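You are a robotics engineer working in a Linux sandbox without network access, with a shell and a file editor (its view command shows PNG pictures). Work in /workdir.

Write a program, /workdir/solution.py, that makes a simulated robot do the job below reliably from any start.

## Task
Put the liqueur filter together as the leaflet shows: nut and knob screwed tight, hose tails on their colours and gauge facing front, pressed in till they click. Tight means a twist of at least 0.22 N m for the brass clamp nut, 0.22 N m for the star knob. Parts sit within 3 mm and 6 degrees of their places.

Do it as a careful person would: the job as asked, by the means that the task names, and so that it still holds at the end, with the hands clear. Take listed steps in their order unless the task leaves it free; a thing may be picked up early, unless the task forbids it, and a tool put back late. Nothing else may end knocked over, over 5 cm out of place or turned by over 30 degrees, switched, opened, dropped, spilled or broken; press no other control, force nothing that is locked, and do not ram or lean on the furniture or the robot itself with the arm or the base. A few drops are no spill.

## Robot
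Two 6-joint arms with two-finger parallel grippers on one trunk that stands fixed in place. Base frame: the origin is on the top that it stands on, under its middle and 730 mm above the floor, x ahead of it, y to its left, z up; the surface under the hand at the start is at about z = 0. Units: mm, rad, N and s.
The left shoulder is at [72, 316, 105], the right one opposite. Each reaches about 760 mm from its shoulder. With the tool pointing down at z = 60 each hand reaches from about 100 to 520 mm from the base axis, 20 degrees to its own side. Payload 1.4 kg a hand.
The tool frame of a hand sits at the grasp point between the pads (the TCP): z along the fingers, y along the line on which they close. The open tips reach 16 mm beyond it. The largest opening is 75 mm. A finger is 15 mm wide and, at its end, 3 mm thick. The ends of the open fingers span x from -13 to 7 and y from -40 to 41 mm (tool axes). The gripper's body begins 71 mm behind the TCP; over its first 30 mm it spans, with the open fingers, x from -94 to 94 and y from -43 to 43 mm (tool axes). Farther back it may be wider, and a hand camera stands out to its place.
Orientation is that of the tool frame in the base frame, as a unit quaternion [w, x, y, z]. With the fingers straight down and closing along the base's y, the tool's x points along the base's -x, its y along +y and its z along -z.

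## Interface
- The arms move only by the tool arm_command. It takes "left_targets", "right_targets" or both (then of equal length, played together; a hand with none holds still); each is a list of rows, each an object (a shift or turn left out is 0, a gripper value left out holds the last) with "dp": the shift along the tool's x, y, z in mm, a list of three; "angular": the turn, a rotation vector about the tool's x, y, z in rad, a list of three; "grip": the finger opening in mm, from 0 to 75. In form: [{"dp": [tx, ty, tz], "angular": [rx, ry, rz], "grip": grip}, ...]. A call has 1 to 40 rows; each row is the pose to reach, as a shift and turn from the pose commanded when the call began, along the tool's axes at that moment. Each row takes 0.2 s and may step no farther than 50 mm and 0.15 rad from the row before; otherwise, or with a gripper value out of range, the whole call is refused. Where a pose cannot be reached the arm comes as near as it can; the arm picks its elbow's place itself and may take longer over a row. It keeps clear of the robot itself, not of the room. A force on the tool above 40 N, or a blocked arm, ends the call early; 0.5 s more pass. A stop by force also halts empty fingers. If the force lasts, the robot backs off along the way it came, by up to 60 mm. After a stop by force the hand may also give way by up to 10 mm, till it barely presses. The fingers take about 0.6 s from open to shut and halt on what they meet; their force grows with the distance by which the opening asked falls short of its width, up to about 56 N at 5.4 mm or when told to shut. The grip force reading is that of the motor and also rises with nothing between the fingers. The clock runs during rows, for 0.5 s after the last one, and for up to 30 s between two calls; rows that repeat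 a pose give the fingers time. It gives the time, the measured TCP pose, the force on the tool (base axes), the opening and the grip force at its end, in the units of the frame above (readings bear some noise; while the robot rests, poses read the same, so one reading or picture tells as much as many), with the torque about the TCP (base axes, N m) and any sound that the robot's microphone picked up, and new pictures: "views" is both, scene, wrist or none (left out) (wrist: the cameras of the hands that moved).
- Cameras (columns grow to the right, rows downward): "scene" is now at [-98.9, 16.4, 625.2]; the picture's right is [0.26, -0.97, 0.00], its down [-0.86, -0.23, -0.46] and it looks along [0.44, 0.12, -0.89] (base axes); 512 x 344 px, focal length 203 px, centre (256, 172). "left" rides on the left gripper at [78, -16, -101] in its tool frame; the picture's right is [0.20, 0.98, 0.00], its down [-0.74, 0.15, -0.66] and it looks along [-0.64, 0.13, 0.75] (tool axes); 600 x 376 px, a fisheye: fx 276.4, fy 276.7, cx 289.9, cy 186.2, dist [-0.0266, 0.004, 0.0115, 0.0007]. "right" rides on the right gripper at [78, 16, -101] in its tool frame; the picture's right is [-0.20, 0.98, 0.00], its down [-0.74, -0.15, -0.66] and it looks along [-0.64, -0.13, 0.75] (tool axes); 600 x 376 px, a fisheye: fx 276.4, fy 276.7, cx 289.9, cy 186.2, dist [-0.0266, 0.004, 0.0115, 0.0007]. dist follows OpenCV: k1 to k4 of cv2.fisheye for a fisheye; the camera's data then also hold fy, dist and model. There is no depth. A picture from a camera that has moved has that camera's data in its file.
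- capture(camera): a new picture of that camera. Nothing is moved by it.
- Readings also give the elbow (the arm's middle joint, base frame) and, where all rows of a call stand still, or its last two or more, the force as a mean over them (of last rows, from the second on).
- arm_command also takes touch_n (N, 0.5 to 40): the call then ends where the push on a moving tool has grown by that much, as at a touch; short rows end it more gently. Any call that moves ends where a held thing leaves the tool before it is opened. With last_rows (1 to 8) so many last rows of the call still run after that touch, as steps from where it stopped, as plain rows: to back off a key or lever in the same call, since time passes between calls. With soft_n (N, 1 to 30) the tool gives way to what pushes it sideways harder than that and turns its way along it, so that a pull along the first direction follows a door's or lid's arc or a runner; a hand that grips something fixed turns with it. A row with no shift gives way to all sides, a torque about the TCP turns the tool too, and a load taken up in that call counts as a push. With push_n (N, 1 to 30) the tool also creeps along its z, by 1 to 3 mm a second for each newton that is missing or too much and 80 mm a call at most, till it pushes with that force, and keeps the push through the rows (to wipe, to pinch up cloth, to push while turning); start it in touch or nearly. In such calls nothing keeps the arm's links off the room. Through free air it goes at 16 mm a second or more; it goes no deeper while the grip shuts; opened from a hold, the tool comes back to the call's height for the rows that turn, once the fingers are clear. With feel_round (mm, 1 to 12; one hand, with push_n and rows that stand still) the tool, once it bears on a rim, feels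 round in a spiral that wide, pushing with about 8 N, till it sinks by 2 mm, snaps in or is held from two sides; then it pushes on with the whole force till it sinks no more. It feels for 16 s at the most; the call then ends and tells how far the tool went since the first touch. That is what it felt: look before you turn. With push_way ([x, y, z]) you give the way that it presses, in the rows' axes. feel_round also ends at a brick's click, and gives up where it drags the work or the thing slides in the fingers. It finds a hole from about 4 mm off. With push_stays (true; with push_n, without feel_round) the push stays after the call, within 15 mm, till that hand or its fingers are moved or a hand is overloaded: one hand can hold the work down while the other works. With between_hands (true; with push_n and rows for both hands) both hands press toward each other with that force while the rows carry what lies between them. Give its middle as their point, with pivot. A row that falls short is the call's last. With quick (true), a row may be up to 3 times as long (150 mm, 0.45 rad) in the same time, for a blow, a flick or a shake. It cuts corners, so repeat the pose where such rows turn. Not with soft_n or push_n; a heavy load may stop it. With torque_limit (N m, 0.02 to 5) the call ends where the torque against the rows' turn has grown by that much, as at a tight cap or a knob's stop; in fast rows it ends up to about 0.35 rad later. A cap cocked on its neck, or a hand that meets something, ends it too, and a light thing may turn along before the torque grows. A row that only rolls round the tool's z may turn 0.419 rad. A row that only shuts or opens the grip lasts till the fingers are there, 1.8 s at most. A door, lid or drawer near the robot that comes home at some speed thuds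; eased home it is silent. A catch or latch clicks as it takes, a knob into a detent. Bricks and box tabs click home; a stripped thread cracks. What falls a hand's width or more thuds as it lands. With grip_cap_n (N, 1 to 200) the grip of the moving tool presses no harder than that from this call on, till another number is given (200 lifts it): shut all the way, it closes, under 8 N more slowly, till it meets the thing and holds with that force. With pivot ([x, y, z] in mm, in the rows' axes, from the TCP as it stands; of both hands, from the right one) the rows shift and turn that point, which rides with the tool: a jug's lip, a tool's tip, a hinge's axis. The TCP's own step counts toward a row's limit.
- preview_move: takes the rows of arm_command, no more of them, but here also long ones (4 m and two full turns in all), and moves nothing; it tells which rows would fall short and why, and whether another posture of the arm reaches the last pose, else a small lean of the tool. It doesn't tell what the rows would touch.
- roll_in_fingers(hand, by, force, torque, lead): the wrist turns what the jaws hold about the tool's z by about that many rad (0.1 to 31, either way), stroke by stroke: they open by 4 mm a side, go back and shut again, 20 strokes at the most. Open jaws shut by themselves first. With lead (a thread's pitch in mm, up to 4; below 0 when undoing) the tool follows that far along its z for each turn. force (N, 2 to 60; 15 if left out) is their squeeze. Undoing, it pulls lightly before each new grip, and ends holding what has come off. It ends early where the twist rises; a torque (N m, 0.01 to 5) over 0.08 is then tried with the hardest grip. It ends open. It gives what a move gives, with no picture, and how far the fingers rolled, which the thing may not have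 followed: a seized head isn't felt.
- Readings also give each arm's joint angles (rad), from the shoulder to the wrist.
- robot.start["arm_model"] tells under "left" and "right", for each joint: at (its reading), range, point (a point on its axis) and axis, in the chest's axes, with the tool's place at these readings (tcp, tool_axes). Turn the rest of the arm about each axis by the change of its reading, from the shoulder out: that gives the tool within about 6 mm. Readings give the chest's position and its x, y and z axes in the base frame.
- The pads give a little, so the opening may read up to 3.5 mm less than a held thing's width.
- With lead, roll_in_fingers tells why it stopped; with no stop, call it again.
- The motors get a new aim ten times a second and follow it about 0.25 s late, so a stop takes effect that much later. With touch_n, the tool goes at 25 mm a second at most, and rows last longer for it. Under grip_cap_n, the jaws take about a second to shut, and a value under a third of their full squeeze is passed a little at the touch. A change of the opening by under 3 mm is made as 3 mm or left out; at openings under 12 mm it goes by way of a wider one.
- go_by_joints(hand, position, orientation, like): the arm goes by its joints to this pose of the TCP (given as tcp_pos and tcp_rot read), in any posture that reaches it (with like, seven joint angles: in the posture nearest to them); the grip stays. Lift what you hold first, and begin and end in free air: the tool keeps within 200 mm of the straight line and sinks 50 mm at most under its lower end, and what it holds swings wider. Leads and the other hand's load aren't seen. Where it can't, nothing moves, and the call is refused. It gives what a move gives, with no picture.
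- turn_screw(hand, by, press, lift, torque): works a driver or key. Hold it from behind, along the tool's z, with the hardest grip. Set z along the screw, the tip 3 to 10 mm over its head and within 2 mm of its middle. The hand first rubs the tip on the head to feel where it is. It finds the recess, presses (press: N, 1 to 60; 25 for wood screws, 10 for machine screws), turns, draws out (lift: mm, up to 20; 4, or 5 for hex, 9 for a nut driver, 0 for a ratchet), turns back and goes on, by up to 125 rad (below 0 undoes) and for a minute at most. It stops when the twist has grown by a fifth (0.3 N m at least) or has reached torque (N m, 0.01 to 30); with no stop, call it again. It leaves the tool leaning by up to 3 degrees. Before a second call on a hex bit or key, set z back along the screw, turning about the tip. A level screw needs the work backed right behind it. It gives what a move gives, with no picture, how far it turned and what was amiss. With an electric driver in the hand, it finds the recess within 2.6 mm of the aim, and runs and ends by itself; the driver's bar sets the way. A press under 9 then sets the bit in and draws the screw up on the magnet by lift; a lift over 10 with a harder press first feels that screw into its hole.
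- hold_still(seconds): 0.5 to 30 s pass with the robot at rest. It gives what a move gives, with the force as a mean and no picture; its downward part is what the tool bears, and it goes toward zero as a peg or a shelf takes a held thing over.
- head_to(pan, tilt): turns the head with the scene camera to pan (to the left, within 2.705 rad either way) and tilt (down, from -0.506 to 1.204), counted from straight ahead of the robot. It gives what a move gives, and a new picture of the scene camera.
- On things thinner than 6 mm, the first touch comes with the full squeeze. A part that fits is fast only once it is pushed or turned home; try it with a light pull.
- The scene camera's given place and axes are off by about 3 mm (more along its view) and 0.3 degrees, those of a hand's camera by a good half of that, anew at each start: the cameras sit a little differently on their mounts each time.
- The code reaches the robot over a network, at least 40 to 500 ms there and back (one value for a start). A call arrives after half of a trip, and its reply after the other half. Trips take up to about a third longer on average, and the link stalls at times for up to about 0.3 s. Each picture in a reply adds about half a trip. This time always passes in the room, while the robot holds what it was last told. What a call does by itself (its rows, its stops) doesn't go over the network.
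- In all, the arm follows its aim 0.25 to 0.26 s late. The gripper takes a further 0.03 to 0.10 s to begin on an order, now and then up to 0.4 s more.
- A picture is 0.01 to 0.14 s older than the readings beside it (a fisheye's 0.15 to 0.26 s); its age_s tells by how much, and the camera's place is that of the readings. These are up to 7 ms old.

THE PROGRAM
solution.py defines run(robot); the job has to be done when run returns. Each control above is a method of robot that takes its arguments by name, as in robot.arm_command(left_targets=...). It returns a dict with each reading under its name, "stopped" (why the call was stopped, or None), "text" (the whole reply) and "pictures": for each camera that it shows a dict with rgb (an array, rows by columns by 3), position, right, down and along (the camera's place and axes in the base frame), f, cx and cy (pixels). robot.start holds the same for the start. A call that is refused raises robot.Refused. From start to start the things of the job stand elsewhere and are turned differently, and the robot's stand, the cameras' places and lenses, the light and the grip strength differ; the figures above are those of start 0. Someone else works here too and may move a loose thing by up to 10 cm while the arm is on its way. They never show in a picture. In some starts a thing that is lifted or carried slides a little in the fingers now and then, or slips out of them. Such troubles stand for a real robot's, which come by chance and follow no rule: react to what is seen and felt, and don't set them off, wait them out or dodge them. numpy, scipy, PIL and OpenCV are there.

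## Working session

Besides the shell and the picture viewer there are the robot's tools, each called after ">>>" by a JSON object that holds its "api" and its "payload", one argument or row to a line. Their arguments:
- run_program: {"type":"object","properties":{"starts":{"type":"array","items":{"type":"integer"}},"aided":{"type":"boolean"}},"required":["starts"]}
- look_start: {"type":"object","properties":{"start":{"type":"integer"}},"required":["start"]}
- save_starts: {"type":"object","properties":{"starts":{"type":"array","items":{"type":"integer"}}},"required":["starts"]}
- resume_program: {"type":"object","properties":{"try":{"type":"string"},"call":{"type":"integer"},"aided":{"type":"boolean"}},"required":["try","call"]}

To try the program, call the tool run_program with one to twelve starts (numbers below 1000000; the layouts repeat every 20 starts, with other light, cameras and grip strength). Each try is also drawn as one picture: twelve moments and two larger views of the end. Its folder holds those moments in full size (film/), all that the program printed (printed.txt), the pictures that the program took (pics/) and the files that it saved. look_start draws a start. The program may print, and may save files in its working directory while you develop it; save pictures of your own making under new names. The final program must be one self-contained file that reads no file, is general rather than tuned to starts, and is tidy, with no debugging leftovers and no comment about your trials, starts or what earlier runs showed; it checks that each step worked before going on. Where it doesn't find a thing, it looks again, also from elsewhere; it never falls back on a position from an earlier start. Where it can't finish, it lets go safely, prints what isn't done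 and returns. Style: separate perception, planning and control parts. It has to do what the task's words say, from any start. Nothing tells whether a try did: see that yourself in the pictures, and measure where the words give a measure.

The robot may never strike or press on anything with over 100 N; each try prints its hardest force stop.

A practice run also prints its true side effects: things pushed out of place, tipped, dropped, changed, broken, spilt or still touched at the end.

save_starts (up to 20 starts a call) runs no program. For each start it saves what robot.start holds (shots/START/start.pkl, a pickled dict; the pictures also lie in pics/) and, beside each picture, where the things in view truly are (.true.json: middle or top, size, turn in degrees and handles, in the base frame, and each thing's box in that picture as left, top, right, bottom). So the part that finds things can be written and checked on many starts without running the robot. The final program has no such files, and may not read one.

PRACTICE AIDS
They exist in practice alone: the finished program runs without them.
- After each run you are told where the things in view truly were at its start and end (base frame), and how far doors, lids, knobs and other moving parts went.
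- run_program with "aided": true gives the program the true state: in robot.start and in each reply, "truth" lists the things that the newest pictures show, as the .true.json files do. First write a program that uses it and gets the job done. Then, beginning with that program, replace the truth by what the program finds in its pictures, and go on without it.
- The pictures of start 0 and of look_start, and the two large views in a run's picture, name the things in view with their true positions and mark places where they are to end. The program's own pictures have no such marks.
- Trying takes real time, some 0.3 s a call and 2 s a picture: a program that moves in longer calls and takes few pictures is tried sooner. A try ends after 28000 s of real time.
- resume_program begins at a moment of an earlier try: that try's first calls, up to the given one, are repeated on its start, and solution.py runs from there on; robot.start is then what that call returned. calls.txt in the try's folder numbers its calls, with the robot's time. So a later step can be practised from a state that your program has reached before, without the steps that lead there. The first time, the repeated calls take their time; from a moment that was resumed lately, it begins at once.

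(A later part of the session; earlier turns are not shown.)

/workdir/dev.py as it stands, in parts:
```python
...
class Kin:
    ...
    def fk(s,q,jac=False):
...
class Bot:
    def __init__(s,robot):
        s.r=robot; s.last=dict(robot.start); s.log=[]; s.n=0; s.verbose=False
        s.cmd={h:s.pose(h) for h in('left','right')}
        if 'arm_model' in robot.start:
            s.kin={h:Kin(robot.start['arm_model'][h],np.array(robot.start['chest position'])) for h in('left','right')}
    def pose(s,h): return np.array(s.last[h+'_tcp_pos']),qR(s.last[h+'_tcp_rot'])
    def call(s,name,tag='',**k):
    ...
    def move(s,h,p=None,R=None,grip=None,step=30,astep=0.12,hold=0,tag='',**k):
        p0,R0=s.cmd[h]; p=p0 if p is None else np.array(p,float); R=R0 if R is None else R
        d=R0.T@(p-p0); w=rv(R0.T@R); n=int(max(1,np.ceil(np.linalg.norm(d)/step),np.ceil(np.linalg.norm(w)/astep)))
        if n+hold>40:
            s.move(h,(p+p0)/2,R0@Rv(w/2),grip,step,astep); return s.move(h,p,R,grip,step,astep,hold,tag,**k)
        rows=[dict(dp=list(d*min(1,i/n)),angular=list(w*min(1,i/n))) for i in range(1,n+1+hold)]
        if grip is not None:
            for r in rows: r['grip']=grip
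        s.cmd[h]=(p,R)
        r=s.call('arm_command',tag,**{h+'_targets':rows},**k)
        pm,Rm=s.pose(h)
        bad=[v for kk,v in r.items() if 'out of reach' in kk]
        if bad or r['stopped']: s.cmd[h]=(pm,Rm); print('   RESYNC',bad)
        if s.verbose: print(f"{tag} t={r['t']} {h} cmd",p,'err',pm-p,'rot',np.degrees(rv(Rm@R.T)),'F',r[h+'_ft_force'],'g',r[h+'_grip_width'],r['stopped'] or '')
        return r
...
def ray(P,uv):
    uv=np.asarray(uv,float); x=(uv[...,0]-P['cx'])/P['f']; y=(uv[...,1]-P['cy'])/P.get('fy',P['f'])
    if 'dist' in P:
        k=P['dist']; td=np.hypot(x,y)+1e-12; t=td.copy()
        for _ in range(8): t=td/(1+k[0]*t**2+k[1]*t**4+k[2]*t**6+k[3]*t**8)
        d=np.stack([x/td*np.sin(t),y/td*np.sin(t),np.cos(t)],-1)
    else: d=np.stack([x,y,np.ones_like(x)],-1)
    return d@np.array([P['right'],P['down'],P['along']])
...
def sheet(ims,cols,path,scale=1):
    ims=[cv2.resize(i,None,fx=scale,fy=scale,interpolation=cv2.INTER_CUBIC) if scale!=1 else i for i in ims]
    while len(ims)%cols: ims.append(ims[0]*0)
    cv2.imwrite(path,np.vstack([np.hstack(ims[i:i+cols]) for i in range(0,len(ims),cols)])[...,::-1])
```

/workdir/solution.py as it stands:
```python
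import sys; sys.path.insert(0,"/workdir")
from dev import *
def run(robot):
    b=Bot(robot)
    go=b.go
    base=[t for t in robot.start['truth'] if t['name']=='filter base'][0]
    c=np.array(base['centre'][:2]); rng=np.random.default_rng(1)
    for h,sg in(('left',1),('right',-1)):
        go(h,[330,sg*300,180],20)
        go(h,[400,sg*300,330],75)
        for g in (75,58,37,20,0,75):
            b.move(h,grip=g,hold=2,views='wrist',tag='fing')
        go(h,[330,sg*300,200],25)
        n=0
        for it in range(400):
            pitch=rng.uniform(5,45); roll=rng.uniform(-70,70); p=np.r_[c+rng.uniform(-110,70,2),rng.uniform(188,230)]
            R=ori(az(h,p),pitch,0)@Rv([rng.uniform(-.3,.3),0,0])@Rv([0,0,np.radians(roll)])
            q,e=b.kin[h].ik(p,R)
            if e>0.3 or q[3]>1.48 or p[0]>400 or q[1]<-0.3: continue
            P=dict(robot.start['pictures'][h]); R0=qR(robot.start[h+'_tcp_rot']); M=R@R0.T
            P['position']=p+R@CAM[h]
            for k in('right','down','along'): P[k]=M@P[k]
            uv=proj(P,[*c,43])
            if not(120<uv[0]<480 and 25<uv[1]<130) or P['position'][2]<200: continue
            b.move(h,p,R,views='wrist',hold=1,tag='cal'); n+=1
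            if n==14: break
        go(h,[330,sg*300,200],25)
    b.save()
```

```bash
mkdir -p /workdir/src; cd /workdir; cat > src/a_geometry.py <<'E'
import cv2
import numpy as np
from scipy.spatial import ConvexHull
from scipy.spatial.transform import Rotation

# ======================================================================================
# Geometry
# ======================================================================================

EX, EY, UP = np.eye(3)
HANDS = ("left", "right")


def vec(*values):
    return np.array(values, float)


def unit(v):
    return v / (np.linalg.norm(v, axis=-1, keepdims=True) + 1e-12)


def norm(v):
    return float(np.linalg.norm(v))


def flat(v):
    return vec(v[0], v[1], 0)


def turn(rotvec):
    return cv2.Rodrigues(np.asarray(rotvec, float))[0]


def spin(axis, degrees):
    return turn(np.asarray(axis, float) * np.radians(degrees))


def rotvec(R):
    return Rotation.from_matrix(R).as_rotvec()


def swing(a, b):
    """The smallest rotation that takes direction a to direction b."""
    axis = np.cross(a, b)
    return turn(unit(axis) * np.arctan2(norm(axis), np.dot(a, b)))


def between(a, b):
    return float(np.degrees(np.arctan2(norm(np.cross(a, b)), np.dot(a, b))))


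def heading(v):
    return float(np.degrees(np.arctan2(v[1], v[0])))


def wrap(degrees):
    return (degrees + 180) % 360 - 180


def circle(radius, z=0.0, count=24):
    a = (np.arange(count) + 0.5) * 2 * np.pi / count
    return np.c_[radius * np.cos(a), radius * np.sin(a), np.full(count, float(z))]


def corners(xs, ys, zs):
    return np.array([(x, y, z) for x in xs for y in ys for z in zs], float)


class Pose:
    """A rigid transform: a position in mm and a rotation matrix."""

    def __init__(self, p=(0, 0, 0), R=None):
        self.p = np.array(p, float)
        self.R = np.eye(3) if R is None else np.array(R, float)

    def __call__(self, points):
        return np.asarray(points, float) @ self.R.T + self.p

    def __matmul__(self, other):
        return Pose(self(other.p), self.R @ other.R)

    @property
    def inv(self):
        return Pose(-self.p @ self.R, self.R.T)

    @property
    def axis(self):
        return self.R[:, 2]

    @property
    def yaw(self):
        return heading(self.R[:, 0])

    @property
    def tilt(self):
        return between(self.axis, UP)

    def shifted(self, shift):
        return Pose(self.p + shift, self.R)

    def turned(self, R, about=None):
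        about = self.p if about is None else about
        return Pose(about + R @ (self.p - about), R @ self.R)

    def stepped(self, step):
        return Pose(self.p + step[:3], turn(step[3:]) @ self.R)

    def minus(self, other):
        """The step (shift, rotation vector) that leads from the other pose to this one."""
        return np.r_[self.p - other.p, rotvec(self.R @ other.R.T)]

    def toward(self, other, share):
        return self.stepped(other.minus(self) * share)


class Solid:
    """The convex hull of some points, with an optional convex bore taken out of it."""

    def __init__(self, points, bore=None):
        self.points = np.asarray(points, float)
        self.faces = self._faces(self.points)
        self.bore = None if bore is None else self._faces(bore)

    @staticmethod
    def _faces(points):
        return np.unique(ConvexHull(points).equations.round(5), axis=0)

    @staticmethod
    def _clip(faces, eye, rays, grow):
        gap = faces[:, :3] @ eye + faces[:, 3] - grow
        rate = rays @ faces[:, :3].T
        t = -gap / np.where(np.abs(rate) < 1e-9, 1e-9, rate)
        return np.where(rate <= -1e-9, t, 0).max(1), np.where(rate > -1e-9, t, 1e6).min(1)

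    def entry(self, eye, rays, grow=0.0):
        """How far unit rays from the eye travel before they meet the solid."""
        near, far = self._clip(self.faces, eye, rays, grow)
        if self.bore is not None:
            hole_near, hole_far = self._clip(self.bore, eye, rays, -grow)
            near = np.where((hole_near <= near) & (near <= hole_far), hole_far, near)
        return np.where(near < far, near, np.inf)

    def distance(self, points):
        """A lower bound of each point's distance from the hull; negative inside."""
        return (points @ self.faces[:, :3].T + self.faces[:, 3]).max(1)


class Shape:
    """A thing's solids and the edges that a camera can see on it."""

    def __init__(self, step=2.5):
        self.step = step
        self.solids, self.cones = [], []
        self.points, self.tangents = np.zeros((0, 3)), np.zeros((0, 3))

    def _add(self, points, tangents):
        self.points = np.vstack([self.points, points])
        self.tangents = np.vstack([self.tangents, np.broadcast_to(tangents, points.shape)])
        return self

    def ring(self, radius, z, at=Pose(), step=None):
        points = circle(radius, z, max(12, int(2 * np.pi * radius / (step or self.step))))
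        return self._add(at(points), unit(np.cross(UP, points)) @ at.R.T)

    def line(self, a, b, step=None):
        a, b = vec(*a), vec(*b)
        count = max(2, int(norm(b - a) / (step or self.step)))
        return self._add(a + np.outer((np.arange(count) + 0.5) / count, b - a), unit(b - a))

    def tube(self, radius, low, high, bore=0.0, top_radius=None, at=Pose(), rings=True):
        top_radius = radius if top_radius is None else top_radius
        hull = np.vstack([circle(radius, low, 32), circle(top_radius, high, 32)])
        hole = at(np.vstack([circle(bore, low - 1), circle(bore, high + 1)])) if bore else None
        self.solids.append(Solid(at(hull), hole))
        self.cones.append((at, radius, low, top_radius, high))
        if rings:
            self.ring(radius, low, at).ring(top_radius, high, at)
            if bore:
                self.ring(bore, low, at).ring(bore, high, at)
        return self

    def prism(self, outline, low, high, step=None):
        lower = np.c_[outline, np.full(len(outline), low)]
        upper = np.c_[outline, np.full(len(outline), high)]
        self.solids.append(Solid(np.vstack([lower, upper])))
        for i in range(len(outline)):
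            self.line(lower[i - 1], lower[i], step).line(upper[i - 1], upper[i], step)
            self.line(lower[i], upper[i], step)
        return self

    def block(self, half_x, half_y, low, high, step=None):
        return self.prism(vec(half_x, half_y) * [[1, 1], [-1, 1], [-1, -1], [1, -1]], low, high, step)

    def edges(self, eye):
        """Edge points and their tangents, with the outlines of round parts as seen from the eye."""
        points, tangents = [self.points], [self.tangents]
        for at, r0, z0, r1, z1 in self.cones:
            e = at.inv(eye)
            reach = (r0 + (r1 - r0) * (e[2] - z0) / (z1 - z0)) / max(norm(e[:2]), 1e-6)
            if abs(reach) < 0.95 and z1 - z0 > 3:
                count = max(2, int((z1 - z0) / min(self.step, 2.0)))
                for side in (1, -1):
                    out = turn(UP * (np.arctan2(e[1], e[0]) + side * np.arccos(reach)))[:, 0]
                    a, b = at(out * r0 + UP * z0), at(out * r1 + UP * z1)
                    points.append(a + np.outer((np.arange(count) + 0.5) / count, b - a))
                    tangents.append(np.tile(unit(b - a), (count, 1)))
        return np.vstack(points), np.vstack(tangents)

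    def entry(self, eye, rays, grow=0.0):
        return np.min([s.entry(eye, rays, grow) for s in self.solids], axis=0)

    def distance(self, points):
        return np.min([s.distance(points) for s in self.solids], axis=0)
E
cat > t_eng.py <<'E'
import sys; sys.path.insert(0,'/workdir'); sys.path.insert(0,'/workdir/src')
from a_geometry import *
import pickle
np.set_printoptions(precision=2,suppress=True,linewidth=170)
def gripper(hand,width):
    s=Shape(); m=1 if hand=='left' else -1
    for side in(1,-1):
        tip=[(x,y,z) for x,y,z in [(7,0,16),(7,2.5,16),(-2,0,16),(-2,2.5,16),(7,0,-12),(7,6.5,-12),(-16,0,-12),(-16,5,-12)]]
        root=[(7,0,-12),(7,6.5,-12),(-16,0,-12),(-16,5,-12),(7,23,-50),(7,23,-68),(7,4,-68),(-88,4,-62),(-88,23,-68),(-88,4,-68)]
        for P in(tip,root):
            P=np.array(P,float); P[:,1]=side*(P[:,1]+width/2); s.solids.append(Solid(P))
    s.solids.append(Solid(corners((8,-92),(-48,48),(-63,-200))))
    return s
class View:
    def __init__(s,P,tool=None):
        s.rgb=P['rgb']; s.f=vec(P['f'],P.get('fy',P['f'])); s.c=vec(P['cx'],P['cy']); s.k=P.get('dist')
        s.pose=Pose(P['position'],Rotation.from_matrix(np.c_[P['right'],P['down'],P['along']]).as_matrix())
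        im=cv2.GaussianBlur(s.rgb.astype(np.float32),(0,0),0.7)
        s.gx=cv2.Sobel(im,-1,1,0,scale=1/8); s.gy=cv2.Sobel(im,-1,0,1,scale=1/8); s.blockers=[]
    def project(s,X):
        c=(X-s.pose.p)@s.pose.R
        if s.k is None: return c[...,:2]/c[...,2:]*s.f+s.c
        r=np.hypot(c[...,0],c[...,1])+1e-9; t=np.arctan2(r,c[...,2]); k=s.k
        return c[...,:2]*(t*(1+k[0]*t**2+k[1]*t**4+k[2]*t**6+k[3]*t**8)/r)[...,None]*s.f+s.c
    def visible(s,shape,pose):
        eye=pose.inv(s.pose.p); P,T=shape.edges(eye); d=np.linalg.norm(P-eye,axis=1)
        ok=shape.entry(eye,(P-eye)/d[:,None],-0.25)>d-1.2
        W=pose(P); rays=(W-s.pose.p)/d[:,None]
        for b,bp,g in s.blockers: ok&=b.entry(bp.inv(s.pose.p),rays@bp.R,g)>d
        uv=s.project(W); h,w=s.rgb.shape[:2]
        ok&=(uv[:,0]>3)&(uv[:,0]<w-4)&(uv[:,1]>3)&(uv[:,1]<h-4)
        if s.k is not None: ok&=np.linalg.norm(uv-s.c,axis=1)<292
        return P[ok],T[ok],np.where(ok)[0]
    def normals(s,pose,P,T):
        uv=s.project(pose(P)); t=unit(s.project(pose(P+T*0.3))-uv); return uv,np.c_[-t[:,1],t[:,0]]
    def response(s,xy,n):
        xy=xy.astype(np.float32); g=[cv2.remap(G,xy[...,0],xy[...,1],cv2.INTER_CUBIC) for G in(s.gx,s.gy)]
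        a=g[0]*n[:,0,None,None]+g[1]*n[:,1,None,None]; b=g[1]*n[:,0,None,None]-g[0]*n[:,1,None,None]
        return np.maximum(np.linalg.norm(a,axis=-1)-0.7*np.linalg.norm(b,axis=-1),0)
    def search(s,shape,pose,R,step=2):
        P,T,_=s.visible(shape,pose); uv,n=s.normals(pose,P,T)
        g=np.mgrid[-R:R+1:step,-R:R+1:step].reshape(2,-1).T
        r=s.response(uv[:,None]+g,n); sc=(r/(r+8)).mean(0); i=sc.argmax(); return sc[i],g[i],uv.mean(0)
    def match(s,shape,pose,L):
        P,T,idx=s.visible(shape,pose); uv,n=s.normals(pose,P,T)
        o=np.arange(-L-0.5,L+0.6,0.5); r=s.response(uv[:,None]+o[:,None]*n[:,None],n)
        pk=(r[:,1:-1]>=r[:,:-2])&(r[:,1:-1]>r[:,2:]); sc=pk*r[:,1:-1]/(r[:,1:-1]+10)*np.exp(-.5*(o[1:-1]/(0.6*L))**2)
        j=sc.argmax(1)+1; i=np.arange(len(j)); a,b,c=r[i,j-1],r[i,j],r[i,j+1]
        off=o[j]+0.25*np.clip((a-c)/np.minimum(a-2*b+c,-1e-6),-1,1); w=np.where(sc.max(1)>0,b*b/(b*b+16),0)
        return P,uv+off[:,None]*n,n,w,idx
    def fit(s,shape,pose,Ls=(5,4,3,2,2)):
        for L in Ls:
            P,tg,n,w,idx=s.match(shape,pose,L)
            for it in range(4):
                f=lambda q:((s.project(q(P))-tg)*n).sum(1)
                e=f(pose); h=np.array([.1,.1,.1,1e-3,1e-3,1e-3]); J=np.stack([(f(pose.stepped(d))-e) for d in np.diag(h)],1)/h
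                ww=w/(1+(e/(0.2*L))**2); H=J.T@(J*ww[:,None])+np.diag([1e-3]*3+[10]*3)
                pose=pose.stepped(-np.linalg.solve(H,J.T@(ww*e)))
        e=f(pose); return pose,(w*(np.abs(e)<0.8)).mean(),len(e),np.sqrt(np.diag(np.linalg.inv(H)))*0.4
    def draw(s,items,k=3):
        im=cv2.resize(s.rgb,None,fx=k,fy=k,interpolation=cv2.INTER_CUBIC)
        for shape,pose in items:
            P,T,_=s.visible(shape,pose)
            for u in (s.project(pose(P))+.5)*k-.5: cv2.circle(im,tuple((u*4).round().astype(int)),3,(255,0,255),-1,cv2.LINE_AA,2)
        return im
def qpose(r,h):
    q=r[h+'_tcp_rot']; return Pose(r[h+'_tcp_pos'],Rotation.from_quat([*q[1:],q[0]]).as_matrix())
def wrist(r,h):
    v=View(r['pictures'][h]); v.tool=qpose(r,h); v.blockers=[(gripper(h,r[h+'_grip_width']),v.tool,2.5)]; return v
E
cat > t1.py <<'E'
from t_eng import *
from dev import sheet
D0=dict(foot=10,hx=105,hy=50,top=43,px=80,py=24,pr=16,ph=6.5,br=31,bz=53,sr=8,sz=98,tr=6,tz=113,rr=4.5,rz=161)
def base(D,rod=True):
    s=Shape(); s.block(115,65,0,D['foot'],5).block(D['hx'],D['hy'],D['foot'],D['top'],4)
    for x,y in((-1,-1),(1,-1),(-1,1)):
        at=Pose((x*D['px'],y*D['py'],0)); s.ring(D['pr'],D['top'],at).ring(D['ph'],D['top'],at)
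    s.tube(D['br'],D['top'],D['bz']).tube(D['sr'],D['bz'],D['sz']).tube(D['tr'],D['sz'],D['tz']).tube(D['rr'],D['tz'],D['rz'])
    return s
def locate(v,S,pose):
    best=None
    for a in np.arange(-8,9,2):
        p=pose.turned(spin(unit(pose.p-v.pose.p),a),v.pose.p); sc,g,m=v.search(S,p,30)
        if best is None or sc>best[0]: best=(sc,g,m,p)
    sc,g,m,p=best
    from dev import ray
    Pd=dict(cx=v.c[0],cy=v.c[1],f=v.f[0],fy=v.f[1],dist=v.k,right=v.pose.R[:,0],down=v.pose.R[:,1],along=v.pose.R[:,2])
    p=p.turned(swing(ray(Pd,m),ray(Pd,m+g)),v.pose.p)
    return v.fit(S,p,(7,6,5,4,3,2,2))
if __name__=='__main__':
    S=base(D0); ims=[]
    st,log=pickle.load(open('runs/008_start14/log.pkl','rb'))
    t=[t for t in st['truth'] if t['name']=='filter base'][0]; T=Pose([*t['centre'][:2],0],spin(UP,t['yaw']))
    for l in [l for l in log if l[1]=='cal'][::5]:
        h=list(l[3]['pictures'])[0]; v=wrist(l[3],h)
        p,q,n,sd=locate(v,S,T); print(h,q,n,p.minus(T)*[1,1,1,57.3,57.3,57.3],sd[:3])
        ims.append(v.draw([(S,p)])[:620,450:1350])
    sheet(ims,2,'v/a.png')
E
time python3 t1.py
```

```text
left 0.639733864728991 716 [ -3.02 -17.81   4.05  -3.76   0.02   1.67] [0.06 0.15 0.14]
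left 0.6507498677496538 586 [ -1.7  -18.55   1.22  -3.56   0.     2.15] [0.09 0.15 0.16]
left 0.49282818369874365 651 [ -6.03 -15.98   2.75  -3.05   0.21   1.36] [0.12 0.13 0.14]
right 0.6086382973045102 696 [ 2.18 24.45  0.05  4.56 -0.51 -1.69] [0.07 0.1  0.13]
right 0.6988788749279276 450 [ 3.97 21.85  4.4   3.89  1.12 -1.01] [0.1  0.06 0.15]
right 0.6165791283368752 598 [-3.12 24.71 -0.47  3.26  1.27 -1.71] [0.06 0.14 0.13]
real	0m5.204s
user	0m4.723s
sys	0m0.796s
```

View /workdir/v/a.png

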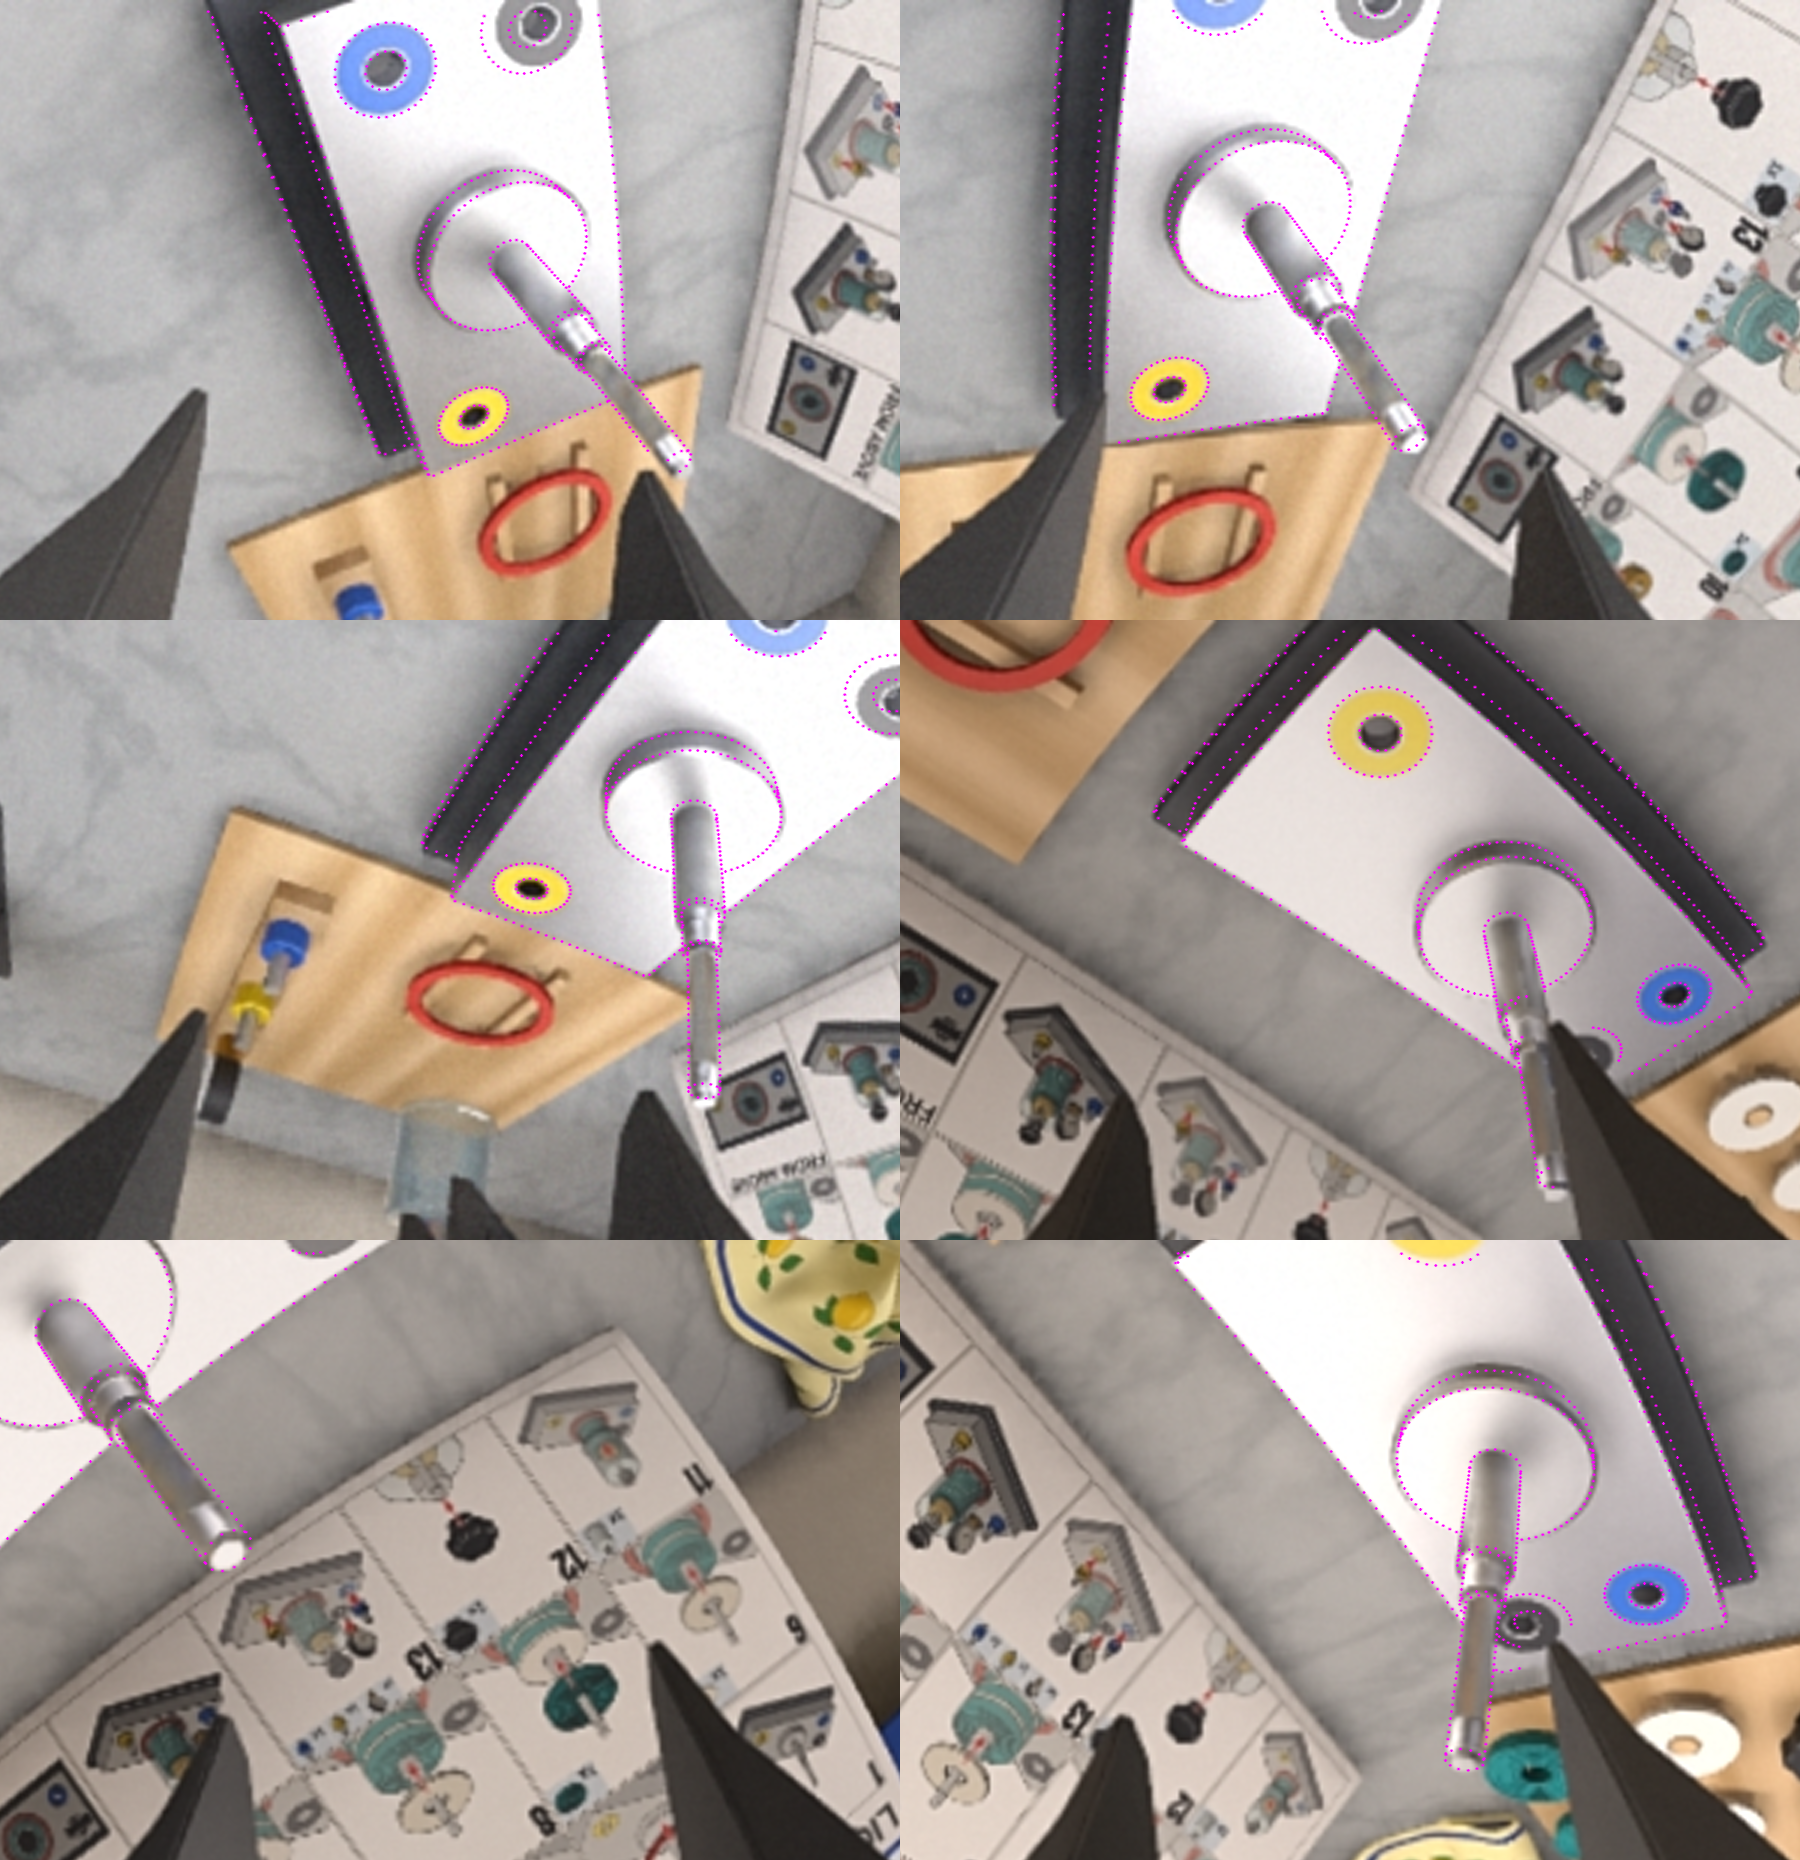

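```bash
cd /workdir; cat > t2.py <<'E'
from t1 import *
D=dict(foot=9.01,hx=105.01,hy=50.01,top=43.01,px=80.01,py=24.01,gx=80.01,gy=28.01,pr=16.01,gr=15.01,ph=6.51,br=31.51,bz0=51.01,br1=29.51,bz=53.01,sr=8.01,sz=96.01,tr=6.01,tz=113.01,rr=4.01,rz0=160.01,fx=115.01,fy=65.01)
def base(D):
    s=Shape(); s.block(D['fx'],D['fy'],0,D['foot'],5.3).block(D['hx'],D['hy'],D['foot'],D['top'],4.13)
    for x,y,r in((-D['px'],-D['py'],D['pr']),(D['px'],-D['py'],D['pr']),(-D['gx'],D['gy'],D['gr'])):
        at=Pose((x,y,0)); s.ring(r,D['top'],at).ring(D['ph'],D['top'],at)
    s.tube(D['br'],D['top'],D['bz0']).tube(D['br'],D['bz0'],D['bz'],top_radius=D['br1'],rings=False).ring(D['br1'],D['bz'])
    s.tube(D['sr'],D['bz'],D['sz']).tube(D['tr'],D['sz'],D['tz'],rings=False).ring(D['tr'],D['tz']).tube(D['rr'],D['tz'],D['rz0'],rings=False).ring(D['rr']-.3,D['rz0']+.3)
    return s
V=[];S=base(D)
for s in (14,9,25):
    st,log=pickle.load(open(f'runs/008_start{s}/log.pkl','rb'))
    t=[t for t in st['truth'] if t['name']=='filter base'][0]; T=Pose([*t['centre'][:2],0],spin(UP,t['yaw']))
    for l in [l for l in log if l[1]=='cal']:
        h=list(l[3]['pictures'])[0]; v=wrist(l[3],h); p,q,n,sd=locate(v,S,T)
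        V.append(dict(v=v,p=p,q=q,s=s,h=h,T=T,r={k:x for k,x in l[3].items() if k!='pictures'}))
print(np.array([x['q'] for x in V]))
V=[x for x in V if x['q']>0.42]
keys=list(D)
for L in (3,3,2,2,1.5,1.5):
    S=base(D); Sd=[base({**D,k:D[k]+1e-3}) for k in keys]
    H=np.diag([1e5 if k in('px',) else 1 for k in keys]).astype(float); g=np.zeros(len(keys))
    for x in V:
        v=x['v']; x['p'],x['q'],_,_=v.fit(S,x['p'],(L,)); pose=x['p']; P,tg,n,w,idx=v.match(S,pose,L); eye=pose.inv(v.pose.p)
        f=lambda q,P:((v.project(q(P))-tg)*n).sum(1); e=f(pose,P)
        h=np.array([.1,.1,.1,1e-3,1e-3,1e-3]); Jp=np.stack([f(pose.stepped(d),P)-e for d in np.diag(h)],1)/h
        N=len(S.edges(eye)[0]); Jd=np.stack([(f(pose,E[idx])-e)/1e-3 if len(E)==N else 0*e for s_ in Sd for E in [s_.edges(eye)[0]]],1)
        ww=w/(1+(e/(0.25*L))**2); A=Jp.T@(Jp*ww[:,None]); B=Jp.T@(Jd*ww[:,None]); X=np.linalg.solve(A,B)
        H+=Jd.T@(Jd*ww[:,None])-B.T@X; g+=Jd.T@(ww*e)-X.T@(Jp.T@(ww*e))
    d=-np.linalg.solve(H,g)
    for k,dd in zip(keys,d): D[k]+=dd
    print({k:round(float(v),2) for k,v in D.items()},np.mean([x['q'] for x in V]))
pickle.dump([dict(s=x['s'],h=x['h'],q=x['q'],r=x['r'],cam=(x['v'].pose.p,x['v'].pose.R),true=(lambda c:(c.p,c.R))(x['T']@x['p'].inv@x['v'].pose)) for x in V],open('cal.pkl','wb'))
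E
time python3 t2.py
```

```text
[0.67 0.68 0.58 0.59 0.61 0.66 0.63 0.59 0.63 0.65 0.62 0.62 0.72 0.65 0.6  0.66 0.65 0.64 0.66 0.63 0.63 0.64 0.65 0.62 0.62 0.63 0.6  0.61 0.61 0.62 0.61
 0.55 0.61 0.57 0.63 0.57 0.59 0.62 0.62 0.63 0.65 0.59 0.58 0.53 0.6  0.6  0.59 0.55 0.69 0.54 0.57 0.51 0.55 0.57 0.52 0.62 0.52 0.53 0.55 0.54 0.54 0.51
 0.56 0.59 0.52 0.47 0.55 0.51 0.54 0.58 0.63 0.64 0.58 0.58 0.58 0.61 0.62 0.65 0.64 0.62 0.68 0.67 0.58 0.59]
{'foot': 7.97, 'hx': 104.8, 'hy': 49.81, 'top': 43.01, 'px': 80.01, 'py': 23.86, 'gx': 79.99, 'gy': 28.11, 'pr': 15.34, 'gr': 15.14, 'ph': 5.97, 'br': 31.59, 'bz0': 51.86, 'br1': 30.12, 'bz': 54.5, 'sr': 7.83, 'sz': 96.83, 'tr': 5.96, 'tz': 113.62, 'rr': 3.92, 'rz0': 161.12, 'fx': 115.41, 'fy': 65.01} 0.6024799082484621
{'foot': 5.06, 'hx': 104.74, 'hy': 49.8, 'top': 40.29, 'px': 80.01, 'py': 23.85, 'gx': 80.0, 'gy': 28.14, 'pr': 15.24, 'gr': 15.18, 'ph': 5.81, 'br': 31.7, 'bz0': 49.32, 'br1': 30.2, 'bz': 52.06, 'sr': 7.77, 'sz': 94.9, 'tr': 5.95, 'tz': 111.09, 'rr': 3.89, 'rz0': 159.15, 'fx': 115.52, 'fy': 65.14} 0.7064945476099977
{'foot': 1.96, 'hx': 104.72, 'hy': 49.78, 'top': 37.67, 'px': 80.01, 'py': 23.85, 'gx': 80.01, 'gy': 28.15, 'pr': 15.22, 'gr': 15.19, 'ph': 5.76, 'br': 31.89, 'bz0': 46.42, 'br1': 30.2, 'bz': 49.47, 'sr': 7.77, 'sz': 92.0, 'tr': 5.94, 'tz': 108.09, 'rr': 3.9, 'rz0': 156.26, 'fx': 115.49, 'fy': 65.08} 0.7093003966405949
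{'foot': 0.55, 'hx': 104.7, 'hy': 49.78, 'top': 36.53, 'px': 80.01, 'py': 23.87, 'gx': 80.0, 'gy': 28.15, 'pr': 15.21, 'gr': 15.19, 'ph': 5.74, 'br': 32.08, 'bz0': 44.88, 'br1': 30.21, 'bz': 48.27, 'sr': 7.77, 'sz': 90.25, 'tr': 5.93, 'tz': 106.57, 'rr': 3.9, 'rz0': 154.52, 'fx': 115.38, 'fy': 65.05} 0.7113682399071423
{'foot': 0.21, 'hx': 104.68, 'hy': 49.79, 'top': 36.36, 'px': 80.01, 'py': 23.88, 'gx': 79.99, 'gy': 28.15, 'pr': 15.21, 'gr': 15.19, 'ph': 5.73, 'br': 32.2, 'bz0': 44.47, 'br1': 30.21, 'bz': 48.05, 'sr': 7.76, 'sz': 89.69, 'tr': 5.92, 'tz': 106.21, 'rr': 3.9, 'rz0': 154.05, 'fx': 115.33, 'fy': 65.0} 0.7341362663947084
{'foot': 0.09, 'hx': 104.68, 'hy': 49.81, 'top': 36.32, 'px': 80.01, 'py': 23.89, 'gx': 80.0, 'gy': 28.14, 'pr': 15.21, 'gr': 15.19, 'ph': 5.73, 'br': 32.29, 'bz0': 44.29, 'br1': 30.22, 'bz': 47.95, 'sr': 7.76, 'sz': 89.42, 'tr': 5.91, 'tz': 106.1, 'rr': 3.9, 'rz0': 153.96, 'fx': 115.31, 'fy': 64.98} 0.747201975555052
real	1m20.528s
user	1m17.902s
sys	0m10.427s
```

```bash
cd /workdir; cat > t3.py <<'E'
from t_eng import *
from dev import Kin
from scipy.optimize import least_squares
V=pickle.load(open('cal.pkl','rb')); k=[0,1,3,4,5,6]
for s in (14,9,25):
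  st,_=pickle.load(open(f'runs/008_start{s}/log.pkl','rb'))
  for h in('left','right'):
    K=Kin(st['arm_model'][h],np.array(st['chest position']))
    X=[x for x in V if x['s']==s and x['h']==h]
    Q=[np.array(x['r'][h+'_joint angles'])[k] for x in X]
    T=[qpose(x['r'],h) for x in X]; C=[Pose(*x['cam']) for x in X]; TR=[Pose(*x['true']).shifted([0,0,6.7]) for x in X]
    # error seen at the tcp
    E=np.array([(tr@c.inv@t).minus(t) for t,c,tr in zip(T,C,TR)])*[1,1,1,57.3,57.3,57.3]
    El=np.array([np.r_[t.R.T@e[:3],t.R.T@e[3:]] for t,e in zip(T,E)])
    print(s,h,'world mean',E.mean(0),'sd',E.std(0),'tool sd',El.std(0))
    def res(x):
        out=[]
        for q,t,c,tr in zip(Q,T,C,TR):
            d=Pose(*K.fk(q+x[:6]))@Pose(*K.fk(q)).inv
            m=d@c@Pose(x[6:9],turn(x[9:12])); out.append(m.minus(tr)*[1,1,1,200,200,200])
        return np.r_[np.concatenate(out),x[6:9]*0.5,x[9:12]*250,x[:6]*10]
    r=least_squares(res,np.zeros(12)); e=r.fun[:-12].reshape(-1,6)
    print('    dq',np.degrees(r.x[:6]),'mount',r.x[6:9],np.degrees(r.x[9:]),'res',e.std(0)*[1,1,1,.286,.286,.286])
E
python3 t3.py
```

```text
14 left world mean [ 5.32  6.47 -1.77  3.75  0.27 -1.66] sd [1.64 1.31 2.41 0.68 0.44 0.27] tool sd [3.77 2.21 1.71 1.6  0.79 0.63]
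    dq [-0.7   1.91 -2.79  3.6   0.76 -3.21] mount [-0.54 -0.13  1.18] [ 0.19 -0.06 -0.03] res [0.82 1.09 2.11 0.23 0.18 0.2 ]
14 right world mean [  0.75 -10.06   1.64  -4.08  -0.41   1.16] sd [2.25 1.62 3.01 0.2  0.39 0.41] tool sd [3.16 1.51 1.59 1.09 1.31 0.42]
    dq [ 0.24  1.27 -1.97  2.95  2.58 -2.17] mount [-0.84  1.2  -2.72] [ 0.05 -0.16 -0.11] res [1.27 1.6  2.15 0.3  0.17 0.18]
9 left world mean [-5.05 -5.6   7.75 -1.62 -2.64  0.12] sd [1.07 1.43 1.78 0.5  0.49 0.23] tool sd [4.18 3.87 2.19 1.32 0.74 0.83]
    dq [ 1.94 -1.68  1.56 -2.44  2.21  1.12] mount [ 0.56  1.97 -1.09] [-0.26 -0.2  -0.2 ] res [1.5  1.72 1.86 0.32 0.43 0.27]
9 right world mean [ 2.46 -8.   -3.33 -2.91  1.51  1.67] sd [1.68 1.66 2.21 0.55 0.24 0.28] tool sd [3.26 3.05 2.02 1.59 0.47 0.63]
    dq [-0.87  1.67 -2.05  3.55 -0.26 -2.75] mount [0.23 0.96 1.65] [-0.07 -0.1  -0.1 ] res [1.49 1.6  1.72 0.24 0.21 0.29]
25 left world mean [-0.84 -6.26  5.95 -0.65 -1.91  2.83] sd [2.29 1.66 1.69 0.64 0.81 0.45] tool sd [3.38 3.05 1.93 1.19 1.18 0.47]
    dq [ 1.81 -0.83 -0.53  0.06  3.1   3.53] mount [-0.48 -1.91  5.12] [-0.21  0.11  0.1 ] res [1.36 1.8  2.77 0.33 0.51 0.42]
25 right world mean [-0.66  2.93  2.73  0.93  0.39 -2.25] sd [2.41 1.48 1.1  0.43 0.37 0.31] tool sd [1.05 1.08 0.77 0.23 0.17 0.22]
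    dq [ 0.35 -0.43  0.65 -0.49  0.3   2.83] mount [1.27 3.12 0.56] [-0.12  0.08  0.03] res [0.67 0.86 0.8  0.17 0.23 0.19]
```

```bash
cd /workdir; cat > t3.py <<'E'
from t_eng import *
from dev import Kin
V=pickle.load(open('cal.pkl','rb')); k=[0,1,3,4,5,6]
rows=[];
G=0
for s in (14,9,25):
  st,log=pickle.load(open(f'runs/008_start{s}/log.pkl','rb'))
  for h in('left','right'):
    K=Kin(st['arm_model'][h],np.array(st['chest position']))
    for x in [x for x in V if x['s']==s and x['h']==h]:
        i=[j for j,l in enumerate(log) if l[3]['t']==x['r']['t']][0]
        q=np.array(x['r'][h+'_joint angles'])[k]; qp=np.array(log[i-1][3][h+'_joint angles'])[k]
        t=qpose(x['r'],h); c=Pose(*x['cam']); tr=Pose(*x['true']).shifted([0,0,6.7])
        e=(tr@c.inv@t).minus(t); p,R,J,P=K.fk(q,True)
        Mt=np.zeros((6,6)); Mt[:3,:3]=R; Mt[3:,3:]=R; Mt[:3,3:]=np.cross(R.T,t.p-c.p).T
        # gravity torque: masses at the link middles
        ms=[(0,P[0]),(1.5,(P[1]+P[2])/2),(1.0,(P[2]+P[3])/2),(.45,P[3]),(.4,P[4]),(.7,P[5]+R[:,2]*40)]
        tg=np.array([sum(np.cross(cm-P[j],[0,0,-9.81*m])@J[3:,j] for m,cm in ms[j:])/1000 for j in range(6)])
        yaw=np.r_[np.cross(UP,t.p-vec(370,0,0)),UP]
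        rows.append((G,e,J,Mt,np.tanh((q-qp)/0.02),tg,yaw,q))
    G+=1
W=np.array([1,1,1,200,200,200.])
def solve(name,extra,n,per=False,pr=1):
    m=12+(n if per else 0); N=G*m+(0 if per else n)+12; A=[];b=[]
    for g,e,J,Mt,sg,tg,yaw,q in rows:
        a=np.zeros((6,N)); a[:,g*m:g*m+6]=J; a[:,g*m+6:g*m+12]=Mt
        if n:
            o=g*m+12 if per else G*m; a[:,o:o+n]=extra(J,sg,tg,q)
        o=N-12+g//2*4; a[:,o]=yaw; a[:3,o+1:o+4]=np.eye(3)
        A.append(a*W[:,None]); b.append(e*W)
    A=np.vstack(A);b=np.concatenate(b)
    reg=np.r_[np.tile(np.r_[[20]*6,[.5]*3,[200]*3,[pr]*(m-12)],G),[pr]*(0 if per else n),[200,2,2,1]*3]
    x=np.linalg.solve(A.T@A+np.diag(reg**2),A.T@b); r=(A@x-b).reshape(-1,6)
    print(name,r.std(0)*[1,1,1,.286,.286,.286])
    if n and not per: print('   ',x[G*m:G*m+n]*1000)
    if per:
        for g in range(G): print('   ',np.degrees(x[g*m:g*m+6]),x[g*m+6:g*m+9],x[g*m+12:g*m+m]*1000)
solve('offs',None,0)
solve('backlash',lambda J,sg,tg,q:J*sg,6)
solve('grav',lambda J,sg,tg,q:J*tg,6)
solve('both',lambda J,sg,tg,q:np.c_[J*sg,J*tg],12)
solve('scale',lambda J,sg,tg,q:J*q,6)
solve('scale per',lambda J,sg,tg,q:J*q,6,True,20)
solve('backl per',lambda J,sg,tg,q:J*sg,6,True,20)
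solve('grav per',lambda J,sg,tg,q:J*tg,6,True,20)
print(np.array([r[5] for r in rows]).mean(0),np.array([r[5] for r in rows]).std(0))
E
python3 t3.py
```

```text
offs [1.08 1.08 1.42 0.23 0.28 0.27]
backlash [0.93 0.83 1.4  0.22 0.27 0.22]
    [-3.13 -0.58  0.47 -0.41 -2.49 -0.95]
grav [1.07 1.08 1.41 0.22 0.27 0.27]
    [ 0.    0.06  2.5   8.53 15.17  2.07]
both [0.92 0.84 1.39 0.22 0.26 0.22]
    [-3.05 -0.63  0.37 -0.13 -2.08 -0.95  0.    0.16  0.91  6.35  7.98 -3.59]
scale [1.04 1.05 1.43 0.23 0.26 0.26]
    [-8.92 -1.64 -0.18 -5.99 -7.87 -2.04]
scale per [0.9  0.92 0.96 0.23 0.27 0.27]
    [ 0.14  1.96 -2.68  2.79  0.89 -3.48] [-0.26 -0.07 -1.27] [-16.23  -5.02   7.97   1.65  -4.98  -2.07]
    [ 1.63  1.23 -1.8   2.5   3.83 -1.66] [ 1.61 -1.08 -4.04] [-27.31  -6.47   6.2   -1.38 -11.22   2.06]
    [ 0.99 -1.95  1.94 -1.14  1.44 -0.08] [ 0.56  0.13 -0.15] [ 10.05  16.08  -8.76 -14.31  -1.22  -6.11]
    [ 0.54  2.23 -2.17  3.53  1.15 -1.65] [-0.97 -0.21 -1.82] [-28.92 -18.15   1.87  -4.36 -10.67  -0.32]
    [ 1.28 -0.75  0.29  1.83  4.74  3.56] [-1.64 -0.61  5.19] [  7.54  -3.68 -15.53 -26.98 -18.19  -5.4 ]
    [ 0.24 -0.4  -0.35 -0.07  0.68  2.53] [-2.89  0.92 -0.48] [-2.52  8.47  5.08  1.09 -6.86 -0.55]
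backl per [0.91 0.83 1.28 0.22 0.27 0.21]
    [-0.62  1.52 -1.54  2.77  0.52 -3.44] [-0.98 -0.2  -0.04] [-3.09 -1.67  0.24 -1.05 -1.8  -0.47]
    [ 0.49  1.01 -1.2   2.53  2.84 -1.69] [ 1.36 -0.35 -2.71] [-4.28  0.16  3.55  1.21 -2.96 -0.27]
    [ 1.64 -1.23  0.9  -2.11  1.36  0.17] [ 0.73  0.32 -1.98] [-1.59  1.04 -0.29 -0.97 -0.09 -4.45]
    [-1.07  1.65 -1.71  3.21 -0.06 -2.05] [-1.26  0.41 -0.75] [-3.84 -2.47  0.16 -0.76 -2.4  -1.73]
    [ 1.62 -0.39 -1.03 -0.01  2.93  3.52] [-1.9  -0.34  2.85] [-2.6  -0.69 -1.2  -1.34 -3.7  -0.63]
    [ 0.12 -0.25  0.02 -0.05  0.1   2.48] [-3.05  0.83 -1.39] [-2.56  0.76  0.71 -0.03 -2.54  0.7 ]
grav per [1.01 1.1  0.96 0.24 0.28 0.26]
    [-0.65  2.04 -3.32  2.45  0.46 -3.53] [-0.12 -0.25  0.42] [ 0.   -1.    4.11 12.9   3.74  0.01]
    [ 0.57  1.31 -3.67  2.3   2.9  -1.52] [ 1.74 -1.03 -2.58] [ 0.   -0.86  7.38  6.05 16.08  0.  ]
    [ 1.58 -2.98  1.51 -2.52  1.36 -0.03] [ 0.05  0.31 -0.79] [ 0.    2.99 -0.4   6.71 14.15 -0.  ]
    [-0.78  2.46 -4.39  3.27  0.21 -1.68] [-1.32 -0.14  0.73] [ 0.   -1.8   6.96  9.02  0.99 -0.  ]
    [ 1.66 -1.    1.56 -0.99  3.17  3.58] [-1.8  -0.53  4.65] [ 0.    0.7  -7.59 24.43 48.81 -0.  ]
    [ 0.09 -0.66 -0.36 -0.04  0.04  2.45] [-2.96  1.03 -0.38] [ 0.    0.7   1.48  0.82 13.46 -0.  ]
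[ 0.    6.84  5.57  0.74 -0.01  0.  ] [0.   1.65 0.25 0.14 0.09 0.  ]
```

```bash
cd /workdir; python3 - <<'E'
from t_eng import *
from dev import sheet
ims=[]
for i in (0,9,15):
    d=pickle.load(open(f'shots/{i}/start.pkl','rb')); v=View(d['pictures']['scene'])
    X,Y=np.mgrid[760:-200:-2,860:-900:-2]
    uv=v.project(np.stack([X,Y,0*X],-1).astype(float)).astype(np.float32)
    im=cv2.remap(v.rgb,uv[...,0],uv[...,1],cv2.INTER_CUBIC)
    for x in range(-100,760,100): im[(760-x)//2,::6]=(255,0,0); cv2.putText(im,str(x),(0,(760-x)//2),0,.4,(255,255,0))
    for y in range(-800,860,100): im[::6,(860-y)//2]=(255,0,0); cv2.putText(im,str(y),((860-y)//2,12),0,.4,(255,255,0))
    ims.append(im)
sheet(ims,1,'v/a.png')
E
```

```text
(no output)
```

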